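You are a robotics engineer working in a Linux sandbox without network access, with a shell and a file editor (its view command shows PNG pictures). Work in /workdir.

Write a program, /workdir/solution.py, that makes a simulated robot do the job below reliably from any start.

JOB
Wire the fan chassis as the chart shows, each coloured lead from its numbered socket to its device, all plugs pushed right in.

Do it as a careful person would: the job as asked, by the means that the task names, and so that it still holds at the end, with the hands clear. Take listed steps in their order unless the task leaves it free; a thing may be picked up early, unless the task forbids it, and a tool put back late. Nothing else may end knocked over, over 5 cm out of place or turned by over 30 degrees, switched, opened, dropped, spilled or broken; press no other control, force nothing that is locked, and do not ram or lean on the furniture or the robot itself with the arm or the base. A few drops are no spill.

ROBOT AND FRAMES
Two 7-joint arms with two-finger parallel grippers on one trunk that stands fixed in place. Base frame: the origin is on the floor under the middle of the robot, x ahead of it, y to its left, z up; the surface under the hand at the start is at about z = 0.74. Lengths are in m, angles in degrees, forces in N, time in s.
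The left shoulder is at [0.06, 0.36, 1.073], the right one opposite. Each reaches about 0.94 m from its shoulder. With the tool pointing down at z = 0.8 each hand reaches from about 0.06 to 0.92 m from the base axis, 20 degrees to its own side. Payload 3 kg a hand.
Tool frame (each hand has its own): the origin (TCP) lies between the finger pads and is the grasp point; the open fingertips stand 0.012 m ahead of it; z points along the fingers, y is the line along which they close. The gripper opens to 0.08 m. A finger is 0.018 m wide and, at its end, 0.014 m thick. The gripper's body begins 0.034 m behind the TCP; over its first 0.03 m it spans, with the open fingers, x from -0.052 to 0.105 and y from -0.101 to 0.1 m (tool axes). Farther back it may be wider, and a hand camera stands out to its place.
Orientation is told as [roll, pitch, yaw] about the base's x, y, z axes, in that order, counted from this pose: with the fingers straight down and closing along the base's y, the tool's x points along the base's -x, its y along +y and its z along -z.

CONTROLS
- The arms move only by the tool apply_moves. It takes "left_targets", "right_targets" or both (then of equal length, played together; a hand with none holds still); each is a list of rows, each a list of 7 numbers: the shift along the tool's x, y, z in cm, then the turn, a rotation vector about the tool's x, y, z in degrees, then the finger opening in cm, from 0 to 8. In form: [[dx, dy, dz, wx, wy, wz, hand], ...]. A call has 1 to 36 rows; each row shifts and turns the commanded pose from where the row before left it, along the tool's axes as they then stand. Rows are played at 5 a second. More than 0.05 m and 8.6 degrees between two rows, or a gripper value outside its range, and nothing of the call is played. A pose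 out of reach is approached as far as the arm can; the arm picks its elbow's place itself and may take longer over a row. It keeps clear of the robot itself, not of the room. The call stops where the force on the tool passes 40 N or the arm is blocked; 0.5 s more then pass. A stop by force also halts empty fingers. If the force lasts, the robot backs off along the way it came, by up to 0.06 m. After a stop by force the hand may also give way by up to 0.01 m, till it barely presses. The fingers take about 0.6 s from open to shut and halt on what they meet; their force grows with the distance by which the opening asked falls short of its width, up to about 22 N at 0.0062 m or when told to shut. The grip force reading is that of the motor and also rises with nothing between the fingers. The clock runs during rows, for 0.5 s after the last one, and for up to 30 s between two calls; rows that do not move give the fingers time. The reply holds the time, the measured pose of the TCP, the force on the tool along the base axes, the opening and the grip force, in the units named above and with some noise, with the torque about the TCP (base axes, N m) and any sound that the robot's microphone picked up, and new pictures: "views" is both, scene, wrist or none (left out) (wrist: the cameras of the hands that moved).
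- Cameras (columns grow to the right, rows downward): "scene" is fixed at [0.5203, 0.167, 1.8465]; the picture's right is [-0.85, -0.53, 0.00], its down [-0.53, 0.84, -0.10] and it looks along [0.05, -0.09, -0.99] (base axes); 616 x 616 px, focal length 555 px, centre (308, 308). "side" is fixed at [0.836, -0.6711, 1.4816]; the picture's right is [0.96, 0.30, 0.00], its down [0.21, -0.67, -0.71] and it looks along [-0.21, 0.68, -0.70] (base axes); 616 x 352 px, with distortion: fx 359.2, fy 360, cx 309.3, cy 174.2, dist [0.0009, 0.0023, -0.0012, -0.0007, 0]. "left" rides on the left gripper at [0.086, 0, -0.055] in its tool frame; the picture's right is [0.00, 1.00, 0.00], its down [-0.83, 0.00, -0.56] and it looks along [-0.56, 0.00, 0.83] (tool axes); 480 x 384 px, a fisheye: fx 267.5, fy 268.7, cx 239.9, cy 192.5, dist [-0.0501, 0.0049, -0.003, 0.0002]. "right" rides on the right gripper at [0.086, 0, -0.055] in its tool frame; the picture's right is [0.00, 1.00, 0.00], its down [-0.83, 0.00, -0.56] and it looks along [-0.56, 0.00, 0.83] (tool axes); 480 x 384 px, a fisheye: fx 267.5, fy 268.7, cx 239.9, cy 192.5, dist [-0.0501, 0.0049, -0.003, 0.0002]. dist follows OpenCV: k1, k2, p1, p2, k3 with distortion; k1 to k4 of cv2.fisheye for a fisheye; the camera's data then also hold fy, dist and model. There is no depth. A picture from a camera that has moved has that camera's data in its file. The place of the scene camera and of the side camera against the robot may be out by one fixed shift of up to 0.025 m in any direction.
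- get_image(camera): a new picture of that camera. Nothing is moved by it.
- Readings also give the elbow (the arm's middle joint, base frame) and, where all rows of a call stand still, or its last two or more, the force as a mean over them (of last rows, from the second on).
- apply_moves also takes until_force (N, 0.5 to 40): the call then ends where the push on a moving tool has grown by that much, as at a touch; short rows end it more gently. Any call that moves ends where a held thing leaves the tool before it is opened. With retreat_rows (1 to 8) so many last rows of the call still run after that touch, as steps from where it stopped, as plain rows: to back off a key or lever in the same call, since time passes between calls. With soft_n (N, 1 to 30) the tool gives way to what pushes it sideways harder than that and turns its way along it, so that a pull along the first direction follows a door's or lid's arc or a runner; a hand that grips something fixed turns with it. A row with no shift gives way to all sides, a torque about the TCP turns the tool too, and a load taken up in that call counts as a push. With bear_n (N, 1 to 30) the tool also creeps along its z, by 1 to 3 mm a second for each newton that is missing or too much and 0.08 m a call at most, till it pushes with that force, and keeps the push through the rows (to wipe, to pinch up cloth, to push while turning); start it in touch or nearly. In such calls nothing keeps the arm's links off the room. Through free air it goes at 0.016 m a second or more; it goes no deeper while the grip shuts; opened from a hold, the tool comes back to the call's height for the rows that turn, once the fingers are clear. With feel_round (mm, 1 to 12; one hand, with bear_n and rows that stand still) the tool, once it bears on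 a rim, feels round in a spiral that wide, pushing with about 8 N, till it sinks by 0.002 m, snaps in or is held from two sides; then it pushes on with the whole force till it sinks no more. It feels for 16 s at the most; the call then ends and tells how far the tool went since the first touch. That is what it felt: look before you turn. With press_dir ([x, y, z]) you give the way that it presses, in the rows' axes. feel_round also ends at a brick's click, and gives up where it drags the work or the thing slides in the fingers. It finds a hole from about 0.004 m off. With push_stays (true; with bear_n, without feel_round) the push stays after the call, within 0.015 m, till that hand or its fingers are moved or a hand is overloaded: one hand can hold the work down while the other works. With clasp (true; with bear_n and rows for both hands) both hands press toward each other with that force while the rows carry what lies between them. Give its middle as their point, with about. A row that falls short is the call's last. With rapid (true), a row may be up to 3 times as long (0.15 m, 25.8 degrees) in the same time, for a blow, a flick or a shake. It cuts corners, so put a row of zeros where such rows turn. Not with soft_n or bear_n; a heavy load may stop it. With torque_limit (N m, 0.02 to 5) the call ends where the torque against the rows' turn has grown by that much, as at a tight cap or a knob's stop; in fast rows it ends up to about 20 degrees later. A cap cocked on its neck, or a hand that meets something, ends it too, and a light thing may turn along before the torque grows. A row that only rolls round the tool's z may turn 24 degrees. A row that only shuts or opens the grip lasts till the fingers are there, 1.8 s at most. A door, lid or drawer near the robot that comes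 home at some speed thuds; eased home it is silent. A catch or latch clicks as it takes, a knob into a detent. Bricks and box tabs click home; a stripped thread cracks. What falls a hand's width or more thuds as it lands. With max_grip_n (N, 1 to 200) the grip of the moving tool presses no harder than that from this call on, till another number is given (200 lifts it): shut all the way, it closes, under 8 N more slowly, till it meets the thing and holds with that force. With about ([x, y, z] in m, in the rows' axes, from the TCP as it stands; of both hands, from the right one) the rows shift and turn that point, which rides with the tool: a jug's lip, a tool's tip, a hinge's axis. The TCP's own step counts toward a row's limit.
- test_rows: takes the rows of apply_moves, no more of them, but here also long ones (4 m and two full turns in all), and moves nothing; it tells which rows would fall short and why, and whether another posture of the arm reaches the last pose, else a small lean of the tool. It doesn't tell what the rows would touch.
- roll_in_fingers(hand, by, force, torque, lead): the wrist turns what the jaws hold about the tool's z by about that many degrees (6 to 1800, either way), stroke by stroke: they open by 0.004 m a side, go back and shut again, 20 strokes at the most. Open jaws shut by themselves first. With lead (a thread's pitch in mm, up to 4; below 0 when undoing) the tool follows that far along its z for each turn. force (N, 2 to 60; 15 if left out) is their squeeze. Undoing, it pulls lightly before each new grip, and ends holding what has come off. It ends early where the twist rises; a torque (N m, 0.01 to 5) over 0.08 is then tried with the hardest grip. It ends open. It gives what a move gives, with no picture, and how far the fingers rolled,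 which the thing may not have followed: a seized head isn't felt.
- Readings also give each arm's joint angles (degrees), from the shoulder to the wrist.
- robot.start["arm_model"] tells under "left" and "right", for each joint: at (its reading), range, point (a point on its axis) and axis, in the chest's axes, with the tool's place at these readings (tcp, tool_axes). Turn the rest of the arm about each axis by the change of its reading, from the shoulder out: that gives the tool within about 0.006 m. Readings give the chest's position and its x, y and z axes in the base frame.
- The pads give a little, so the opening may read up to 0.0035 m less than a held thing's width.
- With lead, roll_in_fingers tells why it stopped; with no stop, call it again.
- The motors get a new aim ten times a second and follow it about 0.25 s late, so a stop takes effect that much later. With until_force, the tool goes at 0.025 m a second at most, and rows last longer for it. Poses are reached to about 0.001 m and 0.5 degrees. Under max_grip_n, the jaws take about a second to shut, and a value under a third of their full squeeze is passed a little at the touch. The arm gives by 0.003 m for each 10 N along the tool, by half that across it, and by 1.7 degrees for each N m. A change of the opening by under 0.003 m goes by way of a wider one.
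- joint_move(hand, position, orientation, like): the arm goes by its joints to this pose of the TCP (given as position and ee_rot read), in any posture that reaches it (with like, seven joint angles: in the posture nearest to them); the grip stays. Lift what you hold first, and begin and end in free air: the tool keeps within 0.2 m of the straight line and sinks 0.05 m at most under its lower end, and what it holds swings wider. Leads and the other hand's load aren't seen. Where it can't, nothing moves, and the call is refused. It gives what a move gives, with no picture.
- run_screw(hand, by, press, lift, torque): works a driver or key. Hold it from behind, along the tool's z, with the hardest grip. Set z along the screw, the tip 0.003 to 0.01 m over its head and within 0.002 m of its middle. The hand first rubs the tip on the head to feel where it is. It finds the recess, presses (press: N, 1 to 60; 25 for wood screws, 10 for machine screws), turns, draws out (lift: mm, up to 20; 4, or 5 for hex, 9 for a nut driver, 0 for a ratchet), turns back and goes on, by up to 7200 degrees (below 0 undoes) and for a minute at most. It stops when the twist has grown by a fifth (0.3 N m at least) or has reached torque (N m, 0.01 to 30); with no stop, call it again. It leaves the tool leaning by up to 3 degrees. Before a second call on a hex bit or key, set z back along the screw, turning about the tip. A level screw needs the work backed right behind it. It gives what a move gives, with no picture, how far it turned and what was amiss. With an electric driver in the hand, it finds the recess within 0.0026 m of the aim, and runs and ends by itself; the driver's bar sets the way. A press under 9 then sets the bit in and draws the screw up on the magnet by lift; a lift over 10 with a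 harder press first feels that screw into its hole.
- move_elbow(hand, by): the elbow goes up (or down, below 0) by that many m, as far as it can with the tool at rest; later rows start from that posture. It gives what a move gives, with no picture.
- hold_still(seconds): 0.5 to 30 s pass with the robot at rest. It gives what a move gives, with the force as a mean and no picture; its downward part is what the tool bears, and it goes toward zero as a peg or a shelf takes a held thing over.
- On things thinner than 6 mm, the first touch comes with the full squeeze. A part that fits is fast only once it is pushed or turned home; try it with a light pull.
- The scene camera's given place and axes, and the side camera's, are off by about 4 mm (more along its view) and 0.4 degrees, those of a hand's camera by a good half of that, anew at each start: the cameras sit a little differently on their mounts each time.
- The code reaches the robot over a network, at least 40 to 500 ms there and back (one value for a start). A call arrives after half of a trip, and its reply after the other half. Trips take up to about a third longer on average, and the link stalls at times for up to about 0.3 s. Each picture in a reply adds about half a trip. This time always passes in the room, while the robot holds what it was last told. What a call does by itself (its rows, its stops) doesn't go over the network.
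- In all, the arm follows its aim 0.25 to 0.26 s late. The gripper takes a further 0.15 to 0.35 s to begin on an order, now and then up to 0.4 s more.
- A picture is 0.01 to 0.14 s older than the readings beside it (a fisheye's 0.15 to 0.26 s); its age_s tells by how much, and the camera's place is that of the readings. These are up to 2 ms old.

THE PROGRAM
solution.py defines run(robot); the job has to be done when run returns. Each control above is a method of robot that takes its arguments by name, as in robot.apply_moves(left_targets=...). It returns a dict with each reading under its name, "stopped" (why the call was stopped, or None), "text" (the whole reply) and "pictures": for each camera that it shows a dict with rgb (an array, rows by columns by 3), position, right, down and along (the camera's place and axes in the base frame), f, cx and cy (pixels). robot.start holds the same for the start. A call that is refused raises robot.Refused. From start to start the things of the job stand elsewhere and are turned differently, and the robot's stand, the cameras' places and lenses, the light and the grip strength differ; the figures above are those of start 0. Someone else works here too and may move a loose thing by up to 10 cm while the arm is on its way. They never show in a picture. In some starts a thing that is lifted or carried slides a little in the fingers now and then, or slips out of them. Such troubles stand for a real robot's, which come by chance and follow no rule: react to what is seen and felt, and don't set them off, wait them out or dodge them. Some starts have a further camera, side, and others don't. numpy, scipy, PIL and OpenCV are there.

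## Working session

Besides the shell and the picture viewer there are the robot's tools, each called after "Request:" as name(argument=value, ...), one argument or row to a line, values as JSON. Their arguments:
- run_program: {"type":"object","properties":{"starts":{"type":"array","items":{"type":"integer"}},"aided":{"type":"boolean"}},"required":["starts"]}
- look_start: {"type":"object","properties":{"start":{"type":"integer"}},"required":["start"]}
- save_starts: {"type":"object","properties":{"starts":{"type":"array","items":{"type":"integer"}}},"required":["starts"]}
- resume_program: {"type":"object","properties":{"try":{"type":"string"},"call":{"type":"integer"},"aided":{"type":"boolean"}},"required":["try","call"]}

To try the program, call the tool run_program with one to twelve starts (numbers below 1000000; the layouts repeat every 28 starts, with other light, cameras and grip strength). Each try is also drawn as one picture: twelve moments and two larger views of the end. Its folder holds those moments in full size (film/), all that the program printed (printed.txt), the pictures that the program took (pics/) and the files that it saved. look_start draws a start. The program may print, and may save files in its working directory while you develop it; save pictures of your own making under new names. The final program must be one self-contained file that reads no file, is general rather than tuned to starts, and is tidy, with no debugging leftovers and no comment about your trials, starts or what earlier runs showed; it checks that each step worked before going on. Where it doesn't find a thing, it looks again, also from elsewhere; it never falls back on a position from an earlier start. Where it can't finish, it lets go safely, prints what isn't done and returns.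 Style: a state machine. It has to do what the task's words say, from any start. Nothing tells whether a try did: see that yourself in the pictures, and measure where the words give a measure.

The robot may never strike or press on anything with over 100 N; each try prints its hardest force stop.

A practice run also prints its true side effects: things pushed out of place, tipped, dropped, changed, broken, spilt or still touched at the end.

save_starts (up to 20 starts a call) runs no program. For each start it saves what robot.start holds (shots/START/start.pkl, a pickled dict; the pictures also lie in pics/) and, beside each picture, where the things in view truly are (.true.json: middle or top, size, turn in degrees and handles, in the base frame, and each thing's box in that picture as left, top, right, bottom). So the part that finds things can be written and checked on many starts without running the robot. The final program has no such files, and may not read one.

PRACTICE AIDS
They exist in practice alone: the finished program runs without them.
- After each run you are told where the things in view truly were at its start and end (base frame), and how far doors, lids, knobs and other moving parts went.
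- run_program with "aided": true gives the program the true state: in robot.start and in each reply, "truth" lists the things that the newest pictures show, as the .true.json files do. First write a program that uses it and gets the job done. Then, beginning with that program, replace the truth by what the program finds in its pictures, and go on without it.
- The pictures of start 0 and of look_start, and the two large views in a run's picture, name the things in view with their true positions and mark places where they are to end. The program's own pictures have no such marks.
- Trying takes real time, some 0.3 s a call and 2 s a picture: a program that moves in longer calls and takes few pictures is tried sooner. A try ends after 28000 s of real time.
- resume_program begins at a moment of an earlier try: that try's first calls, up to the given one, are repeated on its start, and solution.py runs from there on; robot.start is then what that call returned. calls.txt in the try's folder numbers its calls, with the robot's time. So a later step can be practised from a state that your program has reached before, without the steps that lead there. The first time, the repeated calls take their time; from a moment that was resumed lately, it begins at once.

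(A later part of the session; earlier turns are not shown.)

```bash
cd /workdir && ls && ls src tmp runs 2>/dev/null | head -150 && wc -l src/*.py && cat tmp/build.sh
```

```text
__pycache__
pics
runs
shots
solution.py
src
start0
tmp
runs:
003_start0
004_start0
005_start0
006_start0
007_start0
008_start0
009_start0
010_start0
011_start0
012_start0
012_start16
013_start0
013_start16
014_start7
014_start9

src:
00_head.py
10_view.py
20_chassis.py
30_plugs.py
40_arms.py
50_bench.py
60_plan.py
70_machine.py

tmp:
a.txt
b.txt
base.py
build.sh
c.py
cal0.npy
cam.py
ch.pkl
core.bak
core.py
devwrap.py
dv.py
e1.py
e2.py
e3.py
e4.py
e5.py
e6.py
ed.py
held.pkl
m.png
m2.png
mont.py
p1.py
recio.py
s.sh
sc0.png
sc12.png
sc18.png
sc24.png
sc6.png
src_v1
t1.py
t10.py
t11.py
t12.py
t13.py
t14.py
t15.py
t16.py
t17.py
t2.py
t20.py
t21.py
t22.py
t23.py
t24.py
t25.py
t3.py
t4.py
t5.py
t6.py
t7.py
t8.py
t9.py
trace.py
truth.pkl
util.py
v.py
xlib.py
  109 src/00_head.py
  187 src/10_view.py
  138 src/20_chassis.py
  209 src/30_plugs.py
  123 src/40_arms.py
  151 src/50_bench.py
  271 src/60_plan.py
  307 src/70_machine.py
 1495 total
#!/bin/bash
cd /workdir
cat src/[0-9]*.py > tmp/core.py
if [ "$1" = final ]; then cp tmp/core.py solution.py; else cat tmp/core.py $@ tmp/devwrap.py > solution.py; fi
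python3 -m py_compile solution.py
```

```bash
cd /workdir && cat src/00_head.py src/10_view.py src/20_chassis.py
```

```text
"""Wire the fan chassis: five leads, each from its numbered socket to its device.

A state machine surveys the bench with both hand cameras, chooses a plug, looks at it closely,
takes it, and either pushes it home or lays it where it can be taken better. Then it surveys again.

Poses are 4 x 4 matrices in the base frame. The chassis frame has its origin in socket 3, x into
the sockets, y to the left, z up. A plug's frame has its origin in the middle of the coloured
body, x toward the nose, y across the wide side.
"""
import itertools
import re
from collections import Counter
from dataclasses import dataclass, field, replace
from enum import Enum, auto
from functools import cache, cached_property

import cv2
import numpy as np
from scipy import ndimage
from scipy.optimize import least_squares
from scipy.spatial.transform import Rotation

CHART = {"red": ("1", "24 V"), "blue": ("2", "FAN A"), "white": ("3", "TEMP"),
         "yellow": ("4", "LAMP"), "black": ("5", "FAN B")}
SOCKETS = {"FAN A": 0.240, "24 V": 0.148, "1": 0.072, "2": 0.036, "3": 0.0, "4": -0.036,
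           "5": -0.072, "TEMP": -0.138, "LAMP": -0.193, "FAN B": -0.266}
BENCH_Z = 0.74
SOCKET_HEIGHT = 0.040

# Boxes are (lowest corner, highest corner).
CHASSIS_BOXES = np.array([
    [(-0.004, -0.314, -0.040), (0.116, 0.296, -0.028)],   # base plate
    [(0.000, -0.296, -0.040), (0.116, 0.270, 0.027)],     # controller and devices
    [(0.017, -0.211, -0.040), (0.053, -0.175, 0.054)],    # lamp
    [(0.070, -0.306, -0.040), (0.116, -0.226, 0.054)],    # fan B
    [(0.070, 0.200, -0.040), (0.116, 0.280, 0.054)]])     # fan A
PLUG_BODY = np.array([(-0.012, -0.0075, -0.006), (0.012, 0.0075, 0.006)])
PLUG_NOSE = np.array([(0.012, -0.005, -0.003), (0.022, 0.005, 0.003)])
PLUG_HULL = np.array([(-0.020, -0.0075, -0.006), (0.022, 0.0075, 0.006)])
FINGER_TIP, FINGER_HALF_WIDTH, FINGER_THICKNESS = 0.012, 0.009, 0.014
CABLE_LENGTH, CABLE_THICKNESS = 0.28, 0.004
LEAD_SPAN = 0.305   # from plug to plug of a lead that is being dragged


# ---------------------------------------------------------------- geometry

def pose(place=(0, 0, 0), yaw=0.0, pitch=0.0, roll=0.0):
    matrix = np.eye(4)
    matrix[:3, :3] = Rotation.from_euler("xyz", [roll, pitch, yaw], degrees=True).as_matrix()
    matrix[:3, 3] = place
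    return matrix


FINGERS_DOWN = np.diag([-1.0, 1.0, -1.0, 1.0])
inverse = np.linalg.inv


def tool_pose(place, yaw=0.0, pitch=0.0, roll=0.0):
    return pose(place, yaw, pitch, roll) @ FINGERS_DOWN


def transform(frame, points):
    return np.asarray(points, float) @ frame[:3, :3].T + frame[:3, 3]


def raised(frame, by):
    return pose((0, 0, by)) @ frame


def heading(frame):
    return float(np.degrees(np.arctan2(frame[1, 0], frame[0, 0])))


def wrap(angle, middle=0.0):
    return (angle - middle + 180) % 360 - 180 + middle


def unit(vectors):
    return vectors / np.maximum(np.linalg.norm(vectors, axis=-1, keepdims=True), 1e-12)


def apart(a, b):
    return float(np.linalg.norm(a[:3, 3] - b[:3, 3]))


def grid(*axes):
    """All combinations of the given coordinates, one in each row."""
    return np.stack(np.meshgrid(*axes, indexing="ij"), -1).reshape(-1, len(axes)).astype(float)


def corners(box):
    return grid(*np.transpose(box))


def box_distance(points, box):
    """Signed distance of points from a box."""
    outside = np.maximum(box[0] - points, points - box[1])
    return np.linalg.norm(np.maximum(outside, 0), axis=-1) + np.minimum(outside.max(-1), 0)


def ramp(value, zero, one):
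    return np.clip((value - zero) / (one - zero), 0, 1)


def peak_offset(before, top, after):
    """Where a parabola through three evenly spaced values peaks, from the middle one."""
    return np.clip(0.5 * (after - before) / np.maximum(2 * top - before - after, 1e-9), -1, 1)


# ---------------------------------------------------------------- hand cameras

class View:
    """A hand camera's fisheye picture, with the tool's pose and opening at that time."""

    def __init__(self, picture, tool, opening, mount):
        self.rgb = np.asarray(picture["rgb"], np.float32)
        self.grey = self.rgb.mean(2)
        self.tool, self.opening = tool, opening
        self.focal = np.array([picture["f"], picture["fy"]])
        self.centre = np.array([picture["cx"], picture["cy"]])
        self.lens = np.append(np.asarray(picture["dist"], float)[::-1], 1.0)
        self.mount_at(mount)

    def mount_at(self, mount):
        """Set the camera's pose in the tool's frame."""
        self.mount, self.pose = mount, self.tool @ mount
        self.place = self.pose[:3, 3]

    def project(self, points):
        local = (np.asarray(points, float) - self.place) @ self.pose[:3, :3]
        radius = np.maximum(np.hypot(local[..., 0], local[..., 1]), 1e-9)
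        angle = np.minimum(np.arctan2(radius, local[..., 2]), 1.5)
        scale = angle * np.polyval(self.lens, angle * angle) / radius
        return local[..., :2] * scale[..., None] * self.focal + self.centre

    @staticmethod
    def read(image, pixels):
        """Interpolate an image at a two-dimensional array of pixels."""
        return cv2.remap(image, pixels.astype(np.float32), None, cv2.INTER_LINEAR)

    def sample(self, image, points):
        return self.read(image, self.project(points))

    def silhouette(self, frame, boxes):
        """Mask of the pixels that boxes cover; they are cut in slices, since the lens bends them."""
        mask = np.zeros(self.grey.shape, np.uint8)
        for low, high in boxes:
            cuts = np.linspace(low[1], high[1], 2 + int((high[1] - low[1]) / 0.02))
            for span in zip(cuts, cuts[1:]):
                part = grid((low[0], high[0]), span, (low[2], high[2]))
                pixels = np.rint(self.project(transform(frame, part))).astype(np.int32)
                cv2.fillConvexPoly(mask, cv2.convexHull(pixels), 1)
        return mask > 0

    @cached_property
    def clear_of_hand(self):
        """Mask of the pixels inside the lens's circle that the hand itself doesn't cover."""
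        inner = self.opening / 2 - 0.001
        boxes = [[(-0.024, -0.105, -0.052), (0.024, 0.105, -0.032)]]
        for sign in (-1, 1):
            for outer, tip in ((0.016, 0.012), (0.028, -0.004)):
                near, far = sorted((sign * inner, sign * (inner + outer)))
                boxes.append([(-0.011, near, -0.036), (0.011, far, tip)])
        rows, columns = np.indices(self.grey.shape)
        in_lens = np.hypot(columns - self.centre[0], rows - self.centre[1]) < 1.03 * self.focal[0]
        return in_lens & ~self.silhouette(self.tool, boxes)

    def shows(self, points):
        return bool(self.sample(self.clear_of_hand.view(np.uint8), np.reshape(points, (1, -1, 3))).all())

    def rays(self, pixels):
        bent = (np.asarray(pixels, float) - self.centre) / self.focal
        radius = np.maximum(np.linalg.norm(bent, axis=-1, keepdims=True), 1e-9)
        angle = radius
        for _ in range(8):
            angle = radius / np.polyval(self.lens, angle * angle)
        return np.concatenate([bent * np.sin(angle) / radius, np.cos(angle)], -1) @ self.pose[:3, :3].T

    def at_height(self, pixels, z):
        rays = self.rays(pixels)
        return self.place + rays * (z - self.place[2]) / np.minimum(rays[..., 2:], -1e-3)

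    @cached_property
    def colours(self):
        """For each lead's colour, and for the green mat, how much each pixel looks like it."""
        return colour_maps(self.rgb)


def colour_maps(rgb):
    red, green, blue = np.log(rgb + 8).transpose(2, 0, 1)
    light = np.log(rgb.mean(2) + 8)
    redness, blueness = red - green, blue - green
    on_mat = ((redness < -0.16) & (blueness < -0.04) & (blueness > -0.45)).astype(np.float32)

    def around(image):
        """The mat's own value near each pixel, which follows shadows and colour casts."""
        small = [cv2.resize(a, None, fx=0.25, fy=0.25, interpolation=cv2.INTER_AREA)
                 for a in (image * on_mat, on_mat)]
        total, share = (cv2.GaussianBlur(a, (0, 0), 4) + 0.01 * a.mean() + 1e-9 for a in small)
        return cv2.resize(total / share, image.shape[::-1])

    lighter = light - around(light)
    greenness = redness / np.minimum(around(redness), -0.2)
    neutral = ramp(greenness, 0.7, 0.3) * ramp(redness, 0.4, 0.2) * ramp(blueness, 0.3, 0.15)
    maps = {"red": ramp(redness, 0.15, 0.55) * ramp(blueness, -0.6, -0.35),
            "blue": ramp(blueness, 0.0, 0.3) * ramp(blue - red, 0.25, 0.5),
            "yellow": ramp(blueness, -0.4, -0.8) * ramp(redness, 0.6, 0.4) * ramp(redness, -0.25, -0.05),
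            "white": neutral * ramp(blueness, -0.5, -0.25) * ramp(lighter, 0.15, 0.4),
            "black": neutral * ramp(blueness, -0.4, -0.2) * ramp(lighter, 0.25, 0.05)}
    maps["mat"] = np.clip(1 - sum(maps.values()), 0, 1)
    return {name: image.astype(np.float32) for name, image in maps.items()}


@dataclass
class Edges:
    """Points on a model's edges and where one picture shows these edges."""
    view: View
    points: np.ndarray
    pixels: np.ndarray
    normals: np.ndarray
    weights: np.ndarray

    def misfit(self, frame):
        seen = self.view.project(transform(frame, self.points))
        return ((seen - self.pixels) * self.normals).sum(1)


def find_edges(view, frame, model, strength, reach, image):
    """Search across a model's edges, up to `reach` pixels to either side.

    `model` holds points, their edges' directions and a direction to the edges' outer side.
    `strength` turns the image's profiles (inside to outside, in half pixels) into edge strengths.
    """
    points, along, outward = model
    pixels, ahead, outside = (view.project(transform(frame, points + 1e-4 * step))
                              for step in (0, along, outward))
    normals = unit(ahead - pixels)[:, ::-1] * (1, -1)
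    normals *= np.sign(((outside - pixels) * normals).sum(1))[:, None]
    steps = np.arange(-reach - 3, reach + 3.1, 0.5)
    profiles = view.read(image, pixels[:, None] + steps[:, None] * normals[:, None])
    strengths = strength(profiles)
    best = 6 + np.argmax((strengths * np.exp(-0.5 * (steps / reach) ** 2))[:, 6:-6], 1)
    before, top, after = (strengths[np.arange(len(best)), best + k] for k in (-1, 0, 1))
    offsets = steps[best] + 0.5 * peak_offset(before, top, after)
    in_picture = (profiles.sum(2) > 0).all(1)
    return Edges(view, points, pixels + offsets[:, None] * normals, normals,
                 ramp(top, 1.0, 6.0) * in_picture)


def slope(profiles):
    """Change per pixel along profiles that are sampled in half pixels."""
    return 2 * ndimage.gaussian_filter1d(profiles, 1.2, axis=1, order=1)


def edge_model(segments, count):
    """Spread points over segments given as (start, end, outward direction)."""
    start, end, outward = np.asarray(segments, float).transpose(1, 0, 2)
    shares = (np.arange(count) + 1) / (count + 1)
    points = start[:, None] + shares[:, None] * (end - start)[:, None]
    return points.reshape(-1, 3), np.repeat(unit(end - start), count, 0), np.repeat(outward, count, 0)


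PAD_BACK, PAD_END, PAD_TOP = 0.0094, 0.0100, -0.0050


def find_finger_edges(view, reach):
    """The outlines of the dark finger pads, which tie the camera to the tool."""
    segments = []
    for sign in (-1, 1):
        face, back, shank = (sign * (view.opening / 2 + y) for y in (0, PAD_BACK, 0.0083))
        x = FINGER_HALF_WIDTH
        segments += [((x, back, PAD_TOP), (x, back, PAD_END), (0, sign, 0)),
                     ((x, face, PAD_END), (x, back, PAD_END), (0, 0, 1)),
                     ((x, shank, PAD_TOP), (-x, shank, PAD_TOP), (0, sign, 0))]
    return find_edges(view, view.tool, edge_model(segments, 7),
                      lambda profiles: slope(profiles.mean(2)), reach, view.rgb)


def calibrate_on_fingers(view):
    """Correct where a view's camera sits on the hand; tell whether the fingers showed clearly enough."""
    given, shift = view.mount, np.zeros(3)

    def misfit(shift):
        view.mount_at(given @ pose(shift))
        return np.append(edges.weights * edges.misfit(view.tool), shift / 0.01)

    for reach in (14, 10, 6, 3):
        edges = find_finger_edges(view, reach)
        shift = least_squares(misfit, shift, x_scale=0.001, loss="soft_l1", f_scale=0.3).x
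        view.mount_at(given @ pose(shift))
    clear = np.mean((np.abs(edges.misfit(view.tool)) < 0.8) & (edges.weights > 0.5)) > 0.6
    if not clear:
        view.mount_at(given)
    return clear


# ---------------------------------------------------------------- finding the chassis

# The chassis's front as rectangles: middle y, width, middle z, height, brightness.
FRONT = ([(0.240, 0.056, 0.001, 0.050, 0.9), (0.148, 0.082, 0.001, 0.050, 0.8),
          (0.000, 0.190, 0.001, 0.050, 0.3), (-0.138, 0.044, 0.001, 0.050, 0.9),
          (-0.193, 0.044, 0.001, 0.050, 0.1), (-0.266, 0.056, 0.001, 0.050, 0.9)]
         + [(SOCKETS[name], 0.021, 0.0, 0.015, 0.9) for name in "12345"]
         + [(SOCKETS["LAMP"], 0.0132, 0.0, 0.0092, 0.6)]
         + [(y, 0.012, 0.0, 0.008, 0.1) for y in SOCKETS.values()])
MARK_PIXEL = 0.00025


def front_brightness(points):
    """The expected brightness at points of the chassis's front; NaN between the devices."""
    brightness = np.full(points.shape[:-1], np.nan, np.float32)
    for y, width, z, height, value in FRONT:
        brightness[(np.abs(points[..., 1] - y) < width / 2)
                   & (np.abs(points[..., 2] - z) < height / 2)] = value
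    return brightness


def front_patch(middle, half_size):
    """A fine raster of points on the chassis's front."""
    across, up = (np.arange(-n, n + 1) * MARK_PIXEL for n in np.rint(np.divide(half_size, MARK_PIXEL)))
    return middle + grid([0], across, up).reshape(len(across), len(up), 3)


def lamp_candidates(view):
    hue, saturation, value = cv2.cvtColor(view.rgb / 255, cv2.COLOR_RGB2HSV).transpose(2, 0, 1)
    orange = (hue > 15) & (hue < 41) & (saturation > 0.45) & (value > 0.2)
    orange = cv2.morphologyEx(orange.astype(np.uint8), cv2.MORPH_OPEN, np.ones((4, 4), np.uint8))
    _, _, stats, middles = cv2.connectedComponentsWithStats(orange)
    for index in 1 + np.argsort(-stats[1:, cv2.CC_STAT_AREA])[:3]:
        place = view.at_height(middles[index], BENCH_Z + SOCKET_HEIGHT + 0.040)
        size = np.sqrt(stats[index, cv2.CC_STAT_AREA]) * np.linalg.norm(place - view.place) / view.focal[0]
        if 0.012 < size < 0.05:
            yield place


def find_chassis(views):
    """The chassis's rough pose: near an orange lamp, where its front matches the pictures best."""
    points = grid([0], np.arange(-0.292, 0.27, 0.004), [-0.016, -0.006, 0.0, 0.006])
    points = points[np.isfinite(front_brightness(points))]
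    expected = front_brightness(points)
    images = [np.dstack([np.log(cv2.GaussianBlur(view.grey, (0, 0), 0.8) + 20),
                         view.clear_of_hand]).astype(np.float32) for view in views]
    lamp = CHASSIS_BOXES[2].mean(0) * (1, 1, 0)

    def best_of(options):
        frames = [pose((x, y, BENCH_Z + SOCKET_HEIGHT), yaw) @ pose(-lamp) for x, y, yaw in options]
        placed = np.array([transform(frame, points) for frame in frames])
        scores, counts = 0, 0
        for view, image in zip(views, images):
            seen, weights = view.sample(image, placed).transpose(2, 0, 1)
            count = weights.sum(1, keepdims=True) + 1e-6
            a, b = (weights * (x - (weights * x).sum(1, keepdims=True) / count) for x in (seen, expected))
            scores += count[:, 0] * (a * b).sum(1) / np.sqrt((a * a).sum(1) * (b * b).sum(1) + 1e-6)
            counts += count[:, 0]
        scores = scores / np.maximum(counts, 0.6 * len(points))
        best = int(np.argmax(scores))
        return scores[best], options[best], frames[best]

    wide, fine = np.linspace(-0.012, 0.012, 5), np.linspace(-1, 1, 7)
    found = [best_of((*place[:2], 0) + grid(wide, wide, np.arange(-30, 31, 2.5)))
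             for view in views for place in lamp_candidates(view)]
    if not found:
        return None
    score, option, frame = max(found, key=lambda item: item[0])
    for shift, turn in ((0.009, 2.0), (0.003, 0.75)):
        score, option, frame = best_of(option + grid(fine * shift, fine * shift, fine * turn))
    return frame if score > 0.65 else None


def picture_blur(view, patch):
    """The picture's blur along the two axes of a raster, in steps of that raster."""
    pixels = view.project(patch[(0, 1, 0), (0, 0, 1)])
    return 0.7 / np.linalg.norm(pixels[1:] - pixels[0], axis=1)


@dataclass
class Mark:
    """A patch of the chassis's front that is easy to find again."""
    middle: np.ndarray
    half_size: tuple
    template: np.ndarray
    blur: np.ndarray
    seen_along: np.ndarray = None

    def find(self, view, chassis, reach, likeness=0.87):
        """How far from its place on the chassis's front the view shows the mark, or None."""
        sight = unit(self.middle - transform(inverse(chassis), view.place))
        unfamiliar = self.seen_along is not None and sight @ self.seen_along < 0.98
        if sight[0] < 0.4 or unfamiliar or not view.shows([transform(chassis, self.middle)]):
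            return None
        patch = transform(chassis, front_patch(self.middle, np.add(self.half_size, reach)))
        match = cv2.matchTemplate(ndimage.gaussian_filter(view.sample(view.grey, patch), self.blur),
                                  ndimage.gaussian_filter(self.template, picture_blur(view, patch)),
                                  cv2.TM_CCOEFF_NORMED)
        i, j = np.unravel_index(np.argmax(match), match.shape)
        if match[i, j] < likeness or not (0 < i < match.shape[0] - 1 and 0 < j < match.shape[1] - 1):
            return None
        return MARK_PIXEL * np.array([0, i + peak_offset(*match[i - 1:i + 2, j]) - match.shape[0] // 2,
                                      j + peak_offset(*match[i, j - 1:j + 2]) - match.shape[1] // 2])


def socket_mark(name, half_size=(0.014, 0.009)):
    """A socket as drawn. Seen from above, the dark of its hole lies a little low."""
    middle = np.array([0, SOCKETS[name], 0.0])
    return Mark(middle - (0, 0, 0.0015), half_size, front_brightness(front_patch(middle, half_size)), np.ones(2))


def label_marks(view, chassis):
    """The lettering over the sockets as one view shows it; it stays in sight when plugs fill these."""
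    for y in SOCKETS.values():
        middle, half_size = np.array([0, y, 0.017]), (0.012, 0.007)
        patch = transform(chassis, front_patch(middle, half_size))
        if view.shows(patch):
            yield Mark(middle, half_size, view.sample(view.grey, patch), picture_blur(view, patch),
                       unit(middle - transform(inverse(chassis), view.place)))


def refine_chassis(views, chassis, marks, reach, height_doubt=1e-5):
    """The chassis's pose from its marks and the number of marks that agree with it."""
    sightings = [(view, mark.middle, view.project(transform(chassis, mark.middle + shift)))
                 for view in views for mark in marks if (shift := mark.find(view, chassis, reach)) is not None]
    if not sightings:
        return chassis, 0
    doubt = np.array([reach, reach, height_doubt, 100 * reach])

    def errors(change):
        frame = chassis @ pose(change[:3], change[3])
        return np.array([view.project(transform(frame, point)) - pixel for view, point, pixel in sightings])

    change = least_squares(lambda c: np.append(errors(c), 0.3 * c / doubt), np.zeros(4),
                           x_scale=doubt, loss="soft_l1", f_scale=0.7).x
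    return chassis @ pose(change[:3], change[3]), int((np.linalg.norm(errors(change), axis=1) < 2.5).sum())
```

```bash
cd /workdir && cat src/30_plugs.py src/40_arms.py src/50_bench.py
```

```text
# ---------------------------------------------------------------- finding plugs

@dataclass(eq=False)
class Plug:
    colour: str
    pose: np.ndarray
    score: float
    views: list = field(default_factory=list)


# Where a plug's own colour, its pale nose and its surroundings are looked for.
ON_BODY = grid(np.linspace(-0.0095, 0.0095, 4), (-0.0045, 0, 0.0045), [0.005])
ON_NOSE = grid((0.0175, 0.020), (-0.002, 0.002), [0.003])
ON_CABLE = grid((-0.016, -0.021, -0.027, -0.033), [0], [0])
BESIDE_PLUG = np.vstack([grid((-0.008, 0.0, 0.008), (-0.014, 0.014), [0]),
                         grid([-0.024], (-0.008, 0.008), [0]),
                         grid([0.020], (-0.011, 0.011), [0.002]),
                         grid((0.027, 0.032), [0], [0.002])])
ACROSS_NOSE = grid(np.linspace(0.006, 0.028, 12), (-0.011, 0.011), (0.006, 0.018))
AROUND_PLUG = grid(np.linspace(-0.03, 0.03, 13), np.linspace(-0.024, 0.024, 13), [-0.003])


def match_plug(view, colour, place, yaws, reach):
    """The best match of a level plug within reach of a place."""
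    own, pale = view.colours[colour], view.colours["white"]
    turn = (yaws[1] - yaws[0]) / 2
    for _ in range(2):
        shifts = np.linspace(-reach, reach, 7)
        options = grid(place[0] + shifts, place[1] + shifts, yaws)
        turns = Rotation.from_euler("z", options[:, 2:], degrees=True).as_matrix()
        middles = np.column_stack([options[:, :2], np.full(len(options), place[2])])

        def share(image, points):
            return view.sample(image, middles[:, None] + points @ turns.transpose(0, 2, 1)).mean(1)

        scores = (0.45 * share(own, ON_BODY) + 0.3 * share(pale, ON_NOSE) + 0.25 * share(own, ON_CABLE)
                  - 0.6 * share(own, BESIDE_PLUG) - 0.2 * share(pale, BESIDE_PLUG[-4:]))
        best = int(np.argmax(scores))
        place, yaw = middles[best], options[best, 2]
        yaws, reach = yaw + np.linspace(-turn, turn, 5), reach / 3
    return Plug(colour, pose(place, yaw), float(scores[best]), [view])


def find_plugs(view, colour, allowed):
    """All plugs of one colour whose body shows in the allowed pixels, the best first."""
    thickness = cv2.distanceTransform(((view.colours[colour] > 0.5) & allowed).astype(np.uint8),
                                      cv2.DIST_L2, 5)
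    thickness = cv2.GaussianBlur(thickness, (0, 0), 1.0)
    pixels = np.argwhere((thickness > 1.6) & (thickness >= ndimage.maximum_filter(thickness, 5)))[:, ::-1]
    places = view.at_height(pixels, BENCH_Z + PLUG_BODY[1, 2])
    distances = np.linalg.norm(places - view.place, axis=1)
    radii = thickness[pixels[:, 1], pixels[:, 0]] * distances / view.focal[0]
    tried, plugs = [], []
    for index in np.argsort(-radii):
        place = places[index]
        if (0.0036 < radii[index] < 0.014 and distances[index] < min(0.6, 2.6 * (view.place[2] - BENCH_Z))
                and all(np.linalg.norm(place - other) > 0.008 for other in tried) and len(tried) < 12):
            tried.append(place)
            plugs.append(match_plug(view, colour, place, np.arange(0, 360, 12), 0.0075))
    return distinct([plug for plug in plugs if plug.score > 0.55], lambda plug: plug.score)


def distinct(plugs, rank):
    """Merge the sightings of the same plug into the one that ranks highest."""
    kept = []
    for plug in sorted(plugs, key=rank, reverse=True):
        same = next((other for other in kept if apart(plug.pose, other.pose) < 0.014), None)
        if same is None:
            kept.append(plug)
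        elif same.colour == plug.colour and apart(plug.pose, same.pose) < 0.007:
            same.views += [view for view in plug.views if view not in same.views]
    return kept


def box_outline(box, eye):
    """The edges of a box that form its outline seen from a point, as segments."""
    segments = []
    for along in range(3):
        across = [axis for axis in range(3) if axis != along]
        for ends in itertools.product((0, 1), repeat=2):
            signs = 2 * np.array(ends) - 1
            facing = signs * (eye[across] - box[ends, across]) > 0
            if facing.sum() == 1:
                segment = np.array([box[0], box[1], np.zeros(3)])
                segment[:2, across], segment[2, across] = box[ends, across], signs
                segments.append(segment)
    return segments


def hidden_by(box, points, eye):
    """Which points a box hides from the eye."""
    with np.errstate(divide="ignore", invalid="ignore"):
        crossings = (np.asarray(box)[:, None] - points) / (eye - points)
    return np.maximum(crossings.min(0).max(1), 0) < crossings.max(0).min(1)


def find_plug_edges(view, colour, frame, reach):
    """The outlines of a plug's body and nose near a guess of its pose."""
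    eye = transform(inverse(frame), view.place)
    rounding = np.array([[0.0002], [-0.0002]])
    sleeve = [(-0.045, -0.005, -0.005), (-0.012, 0.005, 0.005)]
    found = []
    for box, hiding, name, count in ((PLUG_BODY, (PLUG_NOSE - 4 * rounding, sleeve), colour, 7),
                                     (PLUG_NOSE, (PLUG_BODY - 4 * rounding,), "white", 4)):
        model = edge_model(box_outline(box + rounding, eye), count)
        shown = ~np.any([hidden_by(other, model[0], eye) for other in hiding], 0)
        if shown.any():
            image = np.dstack([view.rgb, view.colours[name]])
            found.append(find_edges(view, frame, [part[shown] for part in model], colour_end, reach, image))
    return found


def colour_end(profiles):
    """Edge strength where a colour, the profiles' fourth channel, gives way to another."""
    own = ndimage.uniform_filter1d(profiles[..., 3], 4, axis=1)
    ending = np.clip(np.roll(own, 3, 1) - np.roll(own, -4, 1), 0, 1)
    return np.sqrt(np.linalg.norm(slope(profiles[..., :3]), axis=2)) * 3 * ramp(ending, 0.1, 0.6)


def fit_plug(views, colour, guess, doubt, reaches=(0.003, 0.0015, 0.001)):
    """Fit a plug's outline. `doubt` is how far the guess may be off in x, y, z, yaw, pitch, roll.

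    Returns the pose and the share of the outline that the pictures confirm.
    """
    doubt, change = np.asarray(doubt, float), np.zeros(6)

    def placed(change):
        return guess @ pose(change[:3] * doubt[:3], *(change[3:] * doubt[3:]))

    def misfit(change):
        frame = placed(change)
        return np.concatenate([edges.misfit(frame) for edges in found])

    for reach in reaches:
        frame = placed(change)
        found = [edges for view in views for edges in find_plug_edges(
            view, colour, frame, max(2, round(reach * view.focal[0] / apart(frame, view.pose))))]
        weights = np.concatenate([edges.weights for edges in found])
        errors = misfit(change)
        rates = np.column_stack([(misfit(change + step) - errors) / 0.01 for step in 0.01 * np.eye(6)])
        step = np.zeros(6)
        for tolerance in (4.0, 2.0, 1.0, 0.7, 0.5, 0.5):
            trust = weights / (1 + ((errors + rates @ step) / tolerance) ** 2) / 0.5 ** 2
            step = -np.linalg.solve(rates.T * trust @ rates + np.eye(6), rates.T * trust @ errors + change)
        change = change + step
    return placed(change), float(np.mean((np.abs(misfit(change)) < 1.0) & (weights > 0.3)))


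# The edges of a held plug's left half that the hand's camera sees: start and end in mm, the way
# outward, and whether the outer side is the paler (1) or the darker one (-1).
RIMS = {"lower rear": ((-11.6, 4.0, -5.6), (-11.6, 6.8, -5.6), (0, 0, -1), 0),
        "upper rear": ((-11.6, 4.0, 5.6), (-11.6, 6.8, 5.6), (0, 0, 1), 0),
        "upright rear": ((-11.6, 7.2, -5.5), (-11.6, 7.2, 2.0), (0, 1, 0), 0),
        "upper side": ((-10.0, 7.2, 5.6), (11.0, 7.2, 5.6), (0, 1, 0), 0),
        "shoulder": ((11.6, 5.5, 5.6), (11.6, 6.8, 5.6), (0, 0, 1), 0),
        "nose root": ((11.6, 0.0, 5.6), (11.6, 4.0, 5.6), (0, 0, 1), 1),
        "nose tip": ((21.7, 0.0, 2.8), (21.7, 4.0, 2.8), (0, 0, 1), -1)}


def rim_strength(view, frame, rim, mirror, offsets):
    """A rim's middle, its normal in the picture, and how much of an edge shows at offsets along that."""
    start, end, outward, contrast = RIMS[rim]
    points = 0.001 * np.linspace(start, end, 7)[1:-1] * (1, mirror, 1)
    pixels = view.project(transform(frame, points))
    normal = unit(pixels[-1] - pixels[0])[::-1] * (1, -1)
    beyond = view.project(transform(frame, points[2] + np.multiply(outward, (1e-4, 1e-4 * mirror, 1e-4))))
    normal *= np.sign((beyond - pixels[2]) @ normal)
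    profile = view.read(view.rgb, pixels[:, None] + offsets[:, None] * normal).mean(0, keepdims=True)
    change = np.maximum(contrast * slope(profile.min(2)), 0) if contrast else np.sqrt((slope(profile) ** 2).mean(2))
    if rim == "upper rear":
        change = 2 * ndimage.gaussian_filter1d(change, 2.5)
    return points[2], normal, change[0] / (change[0] + 8)


def fit_held_plug(view, colour, guess, pitch_doubt):
    """Fit a plug that is flat between the pads, where it can only slide and pivot.

    Returns its pose and the share of its edges that the picture confirms.
    """
    offsets = np.arange(-26, 26.1, 0.5)
    doubt = np.array([0.002, 0.0004, 0.0007, pitch_doubt])
    widest = np.array([0.007, 0.0006, 0.005, 10.0])

    def placed(change):
        return guess @ pose(change[:3], pitch=change[3])

    def improve(change, span):
        frame = placed(change)
        fine, coarse = np.linspace(-span, span, 21), np.linspace(-span, span, 3)
        steps = grid(fine, coarse, fine, fine[::2])
        nose_hidden = hidden_by(PLUG_BODY, np.array([(0.021, 0, 0.003)]), transform(inverse(frame), view.place))[0]
        nudged = [frame] + [placed(change + nudge) for nudge in np.diag(widest / 100)]
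        support = []
        for rim, mirror in itertools.product(RIMS, (-1, 1)):
            if "nose" in rim and nose_hidden or rim == "nose root" and colour == "white":
                rim = "shoulder"
            middle, normal, strength = rim_strength(view, frame, rim, mirror, offsets)
            seen = view.project([transform(each, middle) for each in nudged]) @ normal
            support.append(np.interp(100 * steps @ (seen[1:] - seen[0]), offsets, strength))
        changes = change + steps * widest
        scores = np.sum(support, 0) - 0.25 * np.log1p((changes / doubt) ** 2).sum(1)
        best = int(np.argmax(scores))
        return scores[best], changes[best], np.mean(np.array(support)[:, best] > 0.3)

    rough = [improve(np.array([0, 0, 0, pitch]), 1.0)[1] for pitch in (-20, 0, 20)]
    _, change, share = max((improve(change, 0.25) for change in rough), key=lambda fit: fit[0])
    return placed(change), float(share)


# ---------------------------------------------------------------- moving the arms

UPPER_ARM, FOREARM, FOREARM_KINK = 0.3266, 0.3928, np.radians(12.1)
WRIST_OFFSET, WRIST_TO_TCP = 0.088, 0.207
ROW_TURN, ROWS_PER_CALL = 8.0, 36
WIDE_OPEN = 0.08


class Setback(Exception):
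    """A step didn't work out; the hand has to let go and the bench be surveyed anew."""


class Arm:
    def __init__(self, side, start):
        self.side, self.sign = side, 1 if side == "left" else -1
        model = start["arm_model"][side]
        self.shoulder = np.add(start["chest position"], np.dot(model["point"][0], start["chest axes"]))
        self.roll_range = np.array(model["range"][6])
        self.opening = WIDE_OPEN
        self.read(start)
        picture = start["pictures"][side]
        camera = pose(picture["position"])
        axes = np.column_stack([picture["right"], picture["down"], picture["along"]])
        camera[:3, :3] = Rotation.from_matrix(axes).as_matrix()
        self.mount, self.calibrations = inverse(self.tool) @ camera, []

    def read(self, reply):
        self.tool = tool_pose(reply[self.side + "_position"], *reply[self.side + "_ee_rot"][::-1])
        self.width = reply[self.side + "_grip_width"]
        self.force = np.array(reply.get(self.side + "_mean force", reply[self.side + "_wrist_force"]))

    def view(self, reply):
        """The hand camera's picture; each one with wide open fingers refines the camera's place."""
        view = View(reply["pictures"][self.side], self.tool, self.width, self.mount)
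        if self.opening == WIDE_OPEN and len(self.calibrations) < 4 and calibrate_on_fingers(view):
            self.calibrations.append(view.mount)
            self.mount = np.mean(self.calibrations, 0)
        return view

    def posture(self, tool):
        """The wrist's distance from the shoulder and the last joint's angle, with the elbow up."""
        along = tool[:3, 2]
        flange = tool[:3, 3] - WRIST_TO_TCP * along - self.shoulder
        forearm = flange
        for _ in range(3):
            outward = unit(forearm - along * (forearm @ along))
            wrist = flange - WRIST_OFFSET * outward
            stretch = np.linalg.norm(wrist)
            bend = np.arccos(min((stretch ** 2 + FOREARM ** 2 - UPPER_ARM ** 2) / (2 * stretch * FOREARM), 1))
            rise = np.arcsin(wrist[2] / stretch) - bend - FOREARM_KINK
            forearm = np.append(unit(wrist[:2]) * np.cos(rise), np.sin(rise))
        roll = np.degrees(np.arctan2(-outward @ tool[:3, 1], -outward @ tool[:3, 0]))
        return stretch, wrap(self.sign * roll, self.roll_range.mean())

    def reaches(self, tool, spare=0.0):
        stretch, roll = self.posture(tool)
        return 0.25 < stretch < 0.711 - spare and self.roll_range[0] + 4 < roll < self.roll_range[1] - 4

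    def coordinates(self, tool):
        """Place, yaw, pitch and roll, with the yaw counted the way the wrist has to turn to it."""
        roll, pitch, yaw = Rotation.from_matrix((tool @ FINGERS_DOWN)[:3, :3]).as_euler("xyz", degrees=True)
        x, y, _ = tool[:3, 3] - self.shoulder
        middle = np.degrees(np.arctan2(y, x)) + self.sign * self.posture(tool)[1]
        return np.array([*tool[:3, 3], wrap(yaw, middle), pitch, roll])

    def rows(self, waypoints, step, at_least=1):
        """Shifts and turns through the waypoints, none longer than a step."""
        points = np.array([self.coordinates(tool) for tool in (self.tool, *waypoints)])
        legs = np.abs(np.diff(points, axis=0))
        turns = legs[:, 3] + np.linalg.norm(legs[:, 4:], axis=1)
        counts = 1 + np.maximum(np.linalg.norm(legs[:, :3], axis=1) / step, turns / ROW_TURN).astype(int)
        counts = np.maximum(counts, counts * at_least // max(counts.sum(), 1))
        poses = [self.tool] + [tool_pose(point[:3], *point[3:])
                               for start, end, count in zip(points, points[1:], counts)
                               for point in np.linspace(start, end, count + 1)[1:]]
        changes = [inverse(before) @ after for before, after in zip(poses, poses[1:])]
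        return [[*(100 * change[:3, 3]), *Rotation.from_matrix(change[:3, :3]).as_rotvec(degrees=True)]
                for change in changes]


class Arms:
    """Both arms, moved through waypoints in the base frame."""

    def __init__(self, robot):
        self.robot = robot
        self.both = [Arm(side, robot.start) for side in ("left", "right")]
        self.heard = Counter()

    def other(self, arm):
        return self.both[arm is self.both[0]]

    def move(self, ways, step=0.045, rest=0, look=False, **options):
        """Play the waypoints of one or both arms and `rest` rows more; return the last reply."""
        longest = max(len(arm.rows(waypoints, step)) for arm, waypoints in ways.items())
        rows = {arm: arm.rows(waypoints, step, longest) for arm, waypoints in ways.items()}
        count = longest + max(rest, 2 * look)
        for first in range(0, count, ROWS_PER_CALL):
            last = min(first + ROWS_PER_CALL, count)
            for arm, own in rows.items():
                options[arm.side + "_targets"] = [[*map(float, row), float(100 * arm.opening)]
                                                  for row in (own + [[0] * 6] * count)[first:last]]
            if look and last == count:
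                options["views"] = "wrist"
            reply = self.robot.apply_moves(**options)
            for arm in self.both:
                arm.read(reply)
            for sounds in re.findall(r"^heard: (.*)", reply["text"], re.MULTILINE):
                self.heard.update(re.findall(r"\w+", sounds))
            if reply["stopped"] and "until_force" not in options:
                raise Setback(reply["stopped"])
            if reply["stopped"]:
                break
        return reply

    def look(self, ways, **options):
        reply = self.move(ways, look=True, **options)
        return [arm.view(reply) for arm in ways]

    def grip(self, arm, opening):
        arm.opening = opening
        self.move({arm: []}, rest=2)


# ---------------------------------------------------------------- what lies on the bench

SEATED = -PLUG_BODY[1, 0]   # a plug's x in the chassis frame when it is right in
HAND_POINTS = np.vstack([
    grid((-0.016, 0, 0.016), np.linspace(-0.096, 0.096, 33), [-0.035]),   # body, lower side
    grid((-0.026, 0.026), np.linspace(-0.104, 0.104, 21), [-0.046]),      # body, flanks
    grid((-0.052, -0.040), (-0.018, 0, 0.018), [-0.044]),                 # block on its front
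    grid((0.072, 0.086, 0.100), (-0.018, 0, 0.018), [-0.050])])           # camera


@cache
def finger_points(opening):
    """Points of both fingers in the tool's frame; the first 18 lie on their tips."""
    levels = ((FINGER_TIP, FINGER_THICKNESS), (0.004, 0.015), (-0.006, 0.021), (-0.020, 0.027))
    return np.vstack([grid(np.linspace(-FINGER_HALF_WIDTH, FINGER_HALF_WIDTH, 3),
                           sign * (opening / 2 + np.linspace(0, thickness, 3)), [z])
                      for z, thickness in levels for sign in (-1, 1)])


def find_bench_edge(views, chassis):
    """The x of the bench's edge: the first line across that the pictures show in front of the chassis."""
    xs, ys = chassis[0, 3] - np.arange(0.17, 0.40, 0.002), chassis[1, 3] + np.linspace(-0.4, 0.4, 41)
    points = grid(xs, ys, [BENCH_Z]).reshape(len(xs), len(ys), 3)
    steps = seen = 0
    for view in views:
        colours = np.log(view.sample(cv2.GaussianBlur(view.rgb, (0, 0), 0.8), points) + 8)
        clear = view.sample(view.clear_of_hand.view(np.uint8), points)
        clear = clear[4:] & clear[:-4]
        steps += (clear & (np.linalg.norm(colours[4:] - colours[:-4], axis=2) > 0.09)).sum(1)
        seen += clear.sum(1)
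    return xs[2 + np.argmax(steps > 0.75 * np.maximum(seen, 20))]


class Bench:
    """What the pictures have shown of the chassis and the plugs."""

    def __init__(self):
        self.chassis = None
        self.sockets = [socket_mark(name) for name in SOCKETS]
        self.labels = []
        self.views = []
        self.loose = []
        self.inserted = {}
        self.misses = []
        self.edge = None

    def local(self, frame):
        return inverse(self.chassis) @ frame

    def in_socket(self, name, out=0.0):
        """The pose of a plug that is `out` short of being right in."""
        return self.chassis @ pose((SEATED - out, SOCKETS[name], 0))

    def lying(self, distance, y, yaw):
        """The pose of a plug on the bench, at a distance from the chassis's front."""
        return self.chassis @ pose((-distance, y, PLUG_BODY[1, 2] - SOCKET_HEIGHT), yaw)

    def free_sockets(self, colour):
        return [name for name in CHART[colour] if name not in self.inserted]

    def begun(self, colour):
        return len(self.free_sockets(colour)) == 1

    def track_chassis(self, views, guess, needed, reach=0.007):
        """Find the chassis near a guess; tell whether enough of its marks agree."""
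        frame, count = refine_chassis(views, guess, self.sockets + self.labels, reach)
        if count >= needed:
            self.chassis = frame
        return count >= needed

    def locate_chassis(self, views):
        if self.chassis is not None and self.track_chassis(views, self.chassis, 6):
            return True
        rough = find_chassis(views)
        return (rough is not None and self.track_chassis(views, rough, 4, reach=0.016)
                and self.track_chassis(views, self.chassis, 4))

    def survey(self, views):
        """Find the loose plugs anew, as many of each colour as sockets wait for."""
        self.labels = self.labels or [mark for view in views for mark in label_marks(view, self.chassis)]
        self.views = views
        fixed = [*CHASSIS_BOXES, *(PLUG_HULL + (SEATED, SOCKETS[name], 0) for name in self.inserted)]
        sightings = []
        for view in views:
            allowed = view.clear_of_hand & ~view.silhouette(self.chassis, fixed)
            sightings += [plug for colour in CHART if self.free_sockets(colour)
                          for plug in find_plugs(view, colour, allowed) if self.local(plug.pose)[0, 3] < 0.12]
        plugs = distinct(sightings, lambda plug: plug.score - apart(plug.pose, plug.views[0].pose))
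        for plug in plugs:
            plug.pose, share = fit_plug(plug.views, plug.colour, plug.pose, (0.003, 0.003, 0.0005, 8, 2, 2))
            plug.score += share - 0.4 * sum(apart(plug.pose, place) < 0.015 for place in self.misses)
        plugs.sort(key=lambda plug: -plug.score)
        self.loose = [plug for colour in CHART for plug in
                      [plug for plug in plugs if plug.colour == colour][:len(self.free_sockets(colour))]]
        self.edge = self.edge or find_bench_edge(views, self.chassis)

    def overhang(self, place):
        """How much nearer a place is to the bench's edge than a plug should lie."""
        return max(self.edge + 0.03 - place[0], 0)

    def in_loop(self, place, colour):
        """From 0 to 1, how much a place lies under the loop that a lead makes once it is plugged in."""
        x, y, _ = transform(inverse(self.chassis), place)
        ends = [SOCKETS[name] for name in CHART[colour]]
        half_span = np.ptp(ends) / 2
        depth = np.sqrt(2 * (CABLE_LENGTH / np.pi) ** 2 - half_span ** 2)
        return ramp(np.hypot((y - np.mean(ends)) / (half_span + 0.03), min(x + 0.032, 0) / (depth + 0.025)), 1.08, 0.9)

    def stands_out(self, name, views):
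        """How far a plug is out of its socket, or None if the nearest view shows no such plug there."""
        colour, seated = self.inserted[name].colour, self.in_socket(name)
        view = min(views, key=lambda view: apart(view.pose, seated))
        guesses = [self.in_socket(name, out) for out in (0, 0.004, 0.008)]
        if max(view.sample(view.colours[colour], transform(guess, ON_BODY)[None]).mean() for guess in guesses) < 0.4:
            return None
        frame, _ = max((fit_plug([view], colour, guess, (0.003, 0.002, 1e-4, 1, 1, 1)) for guess in guesses),
                       key=lambda fit: fit[1])
        return SEATED - self.local(frame)[0, 3]

    def clearance(self, tool, opening, target=None):
        """How far the hand stays from the chassis, the bench and all plugs but the target."""
        body = transform(tool, HAND_POINTS)
        points = np.vstack([body, transform(tool, finger_points(opening))])
        local = transform(inverse(self.chassis), points)
        gaps = [body[:, 2].min() - BENCH_Z - 2 * CABLE_THICKNESS]
        gaps += [box_distance(local, box).min() for box in CHASSIS_BOXES]
        gaps += [box_distance(transform(inverse(plug.pose), points), PLUG_HULL).min()
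                 for plug in (*self.loose, *self.inserted.values())
                 if plug is not target and apart(plug.pose, tool) < 0.14]
        return min(gaps)

    def clutter(self, points, colours):
        """How much of the given colours the nearest view shows at these points, or in a loop above them."""
        for view in sorted(self.views, key=lambda view: np.linalg.norm(view.place - points[0])):
            pixels = view.project(points + grid([0], [0], (0, 0.014, 0.026))[:, None])
            if view.read(view.clear_of_hand.view(np.uint8), pixels[:1]).all():
                return sum(view.read(view.colours[colour], pixels[:1] if self.free_sockets(colour) else pixels)
                           .max(0).mean() for colour in colours)
        return 0.3

    def cover(self, plug, colours):
        """The same for a plug's body and for where a cable over its nose would show."""
        return 0.6 * self.clutter(transform(plug, ON_BODY), colours) + self.clutter(transform(plug, ACROSS_NOSE), colours)

    def clutter_under(self, tool, opening, colours):
        """The same for the places where the fingertips come down."""
        tips = transform(tool, finger_points(opening)[:18])
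        tips[:, 2] = BENCH_Z + CABLE_THICKNESS
        return self.clutter(tips, colours)
```

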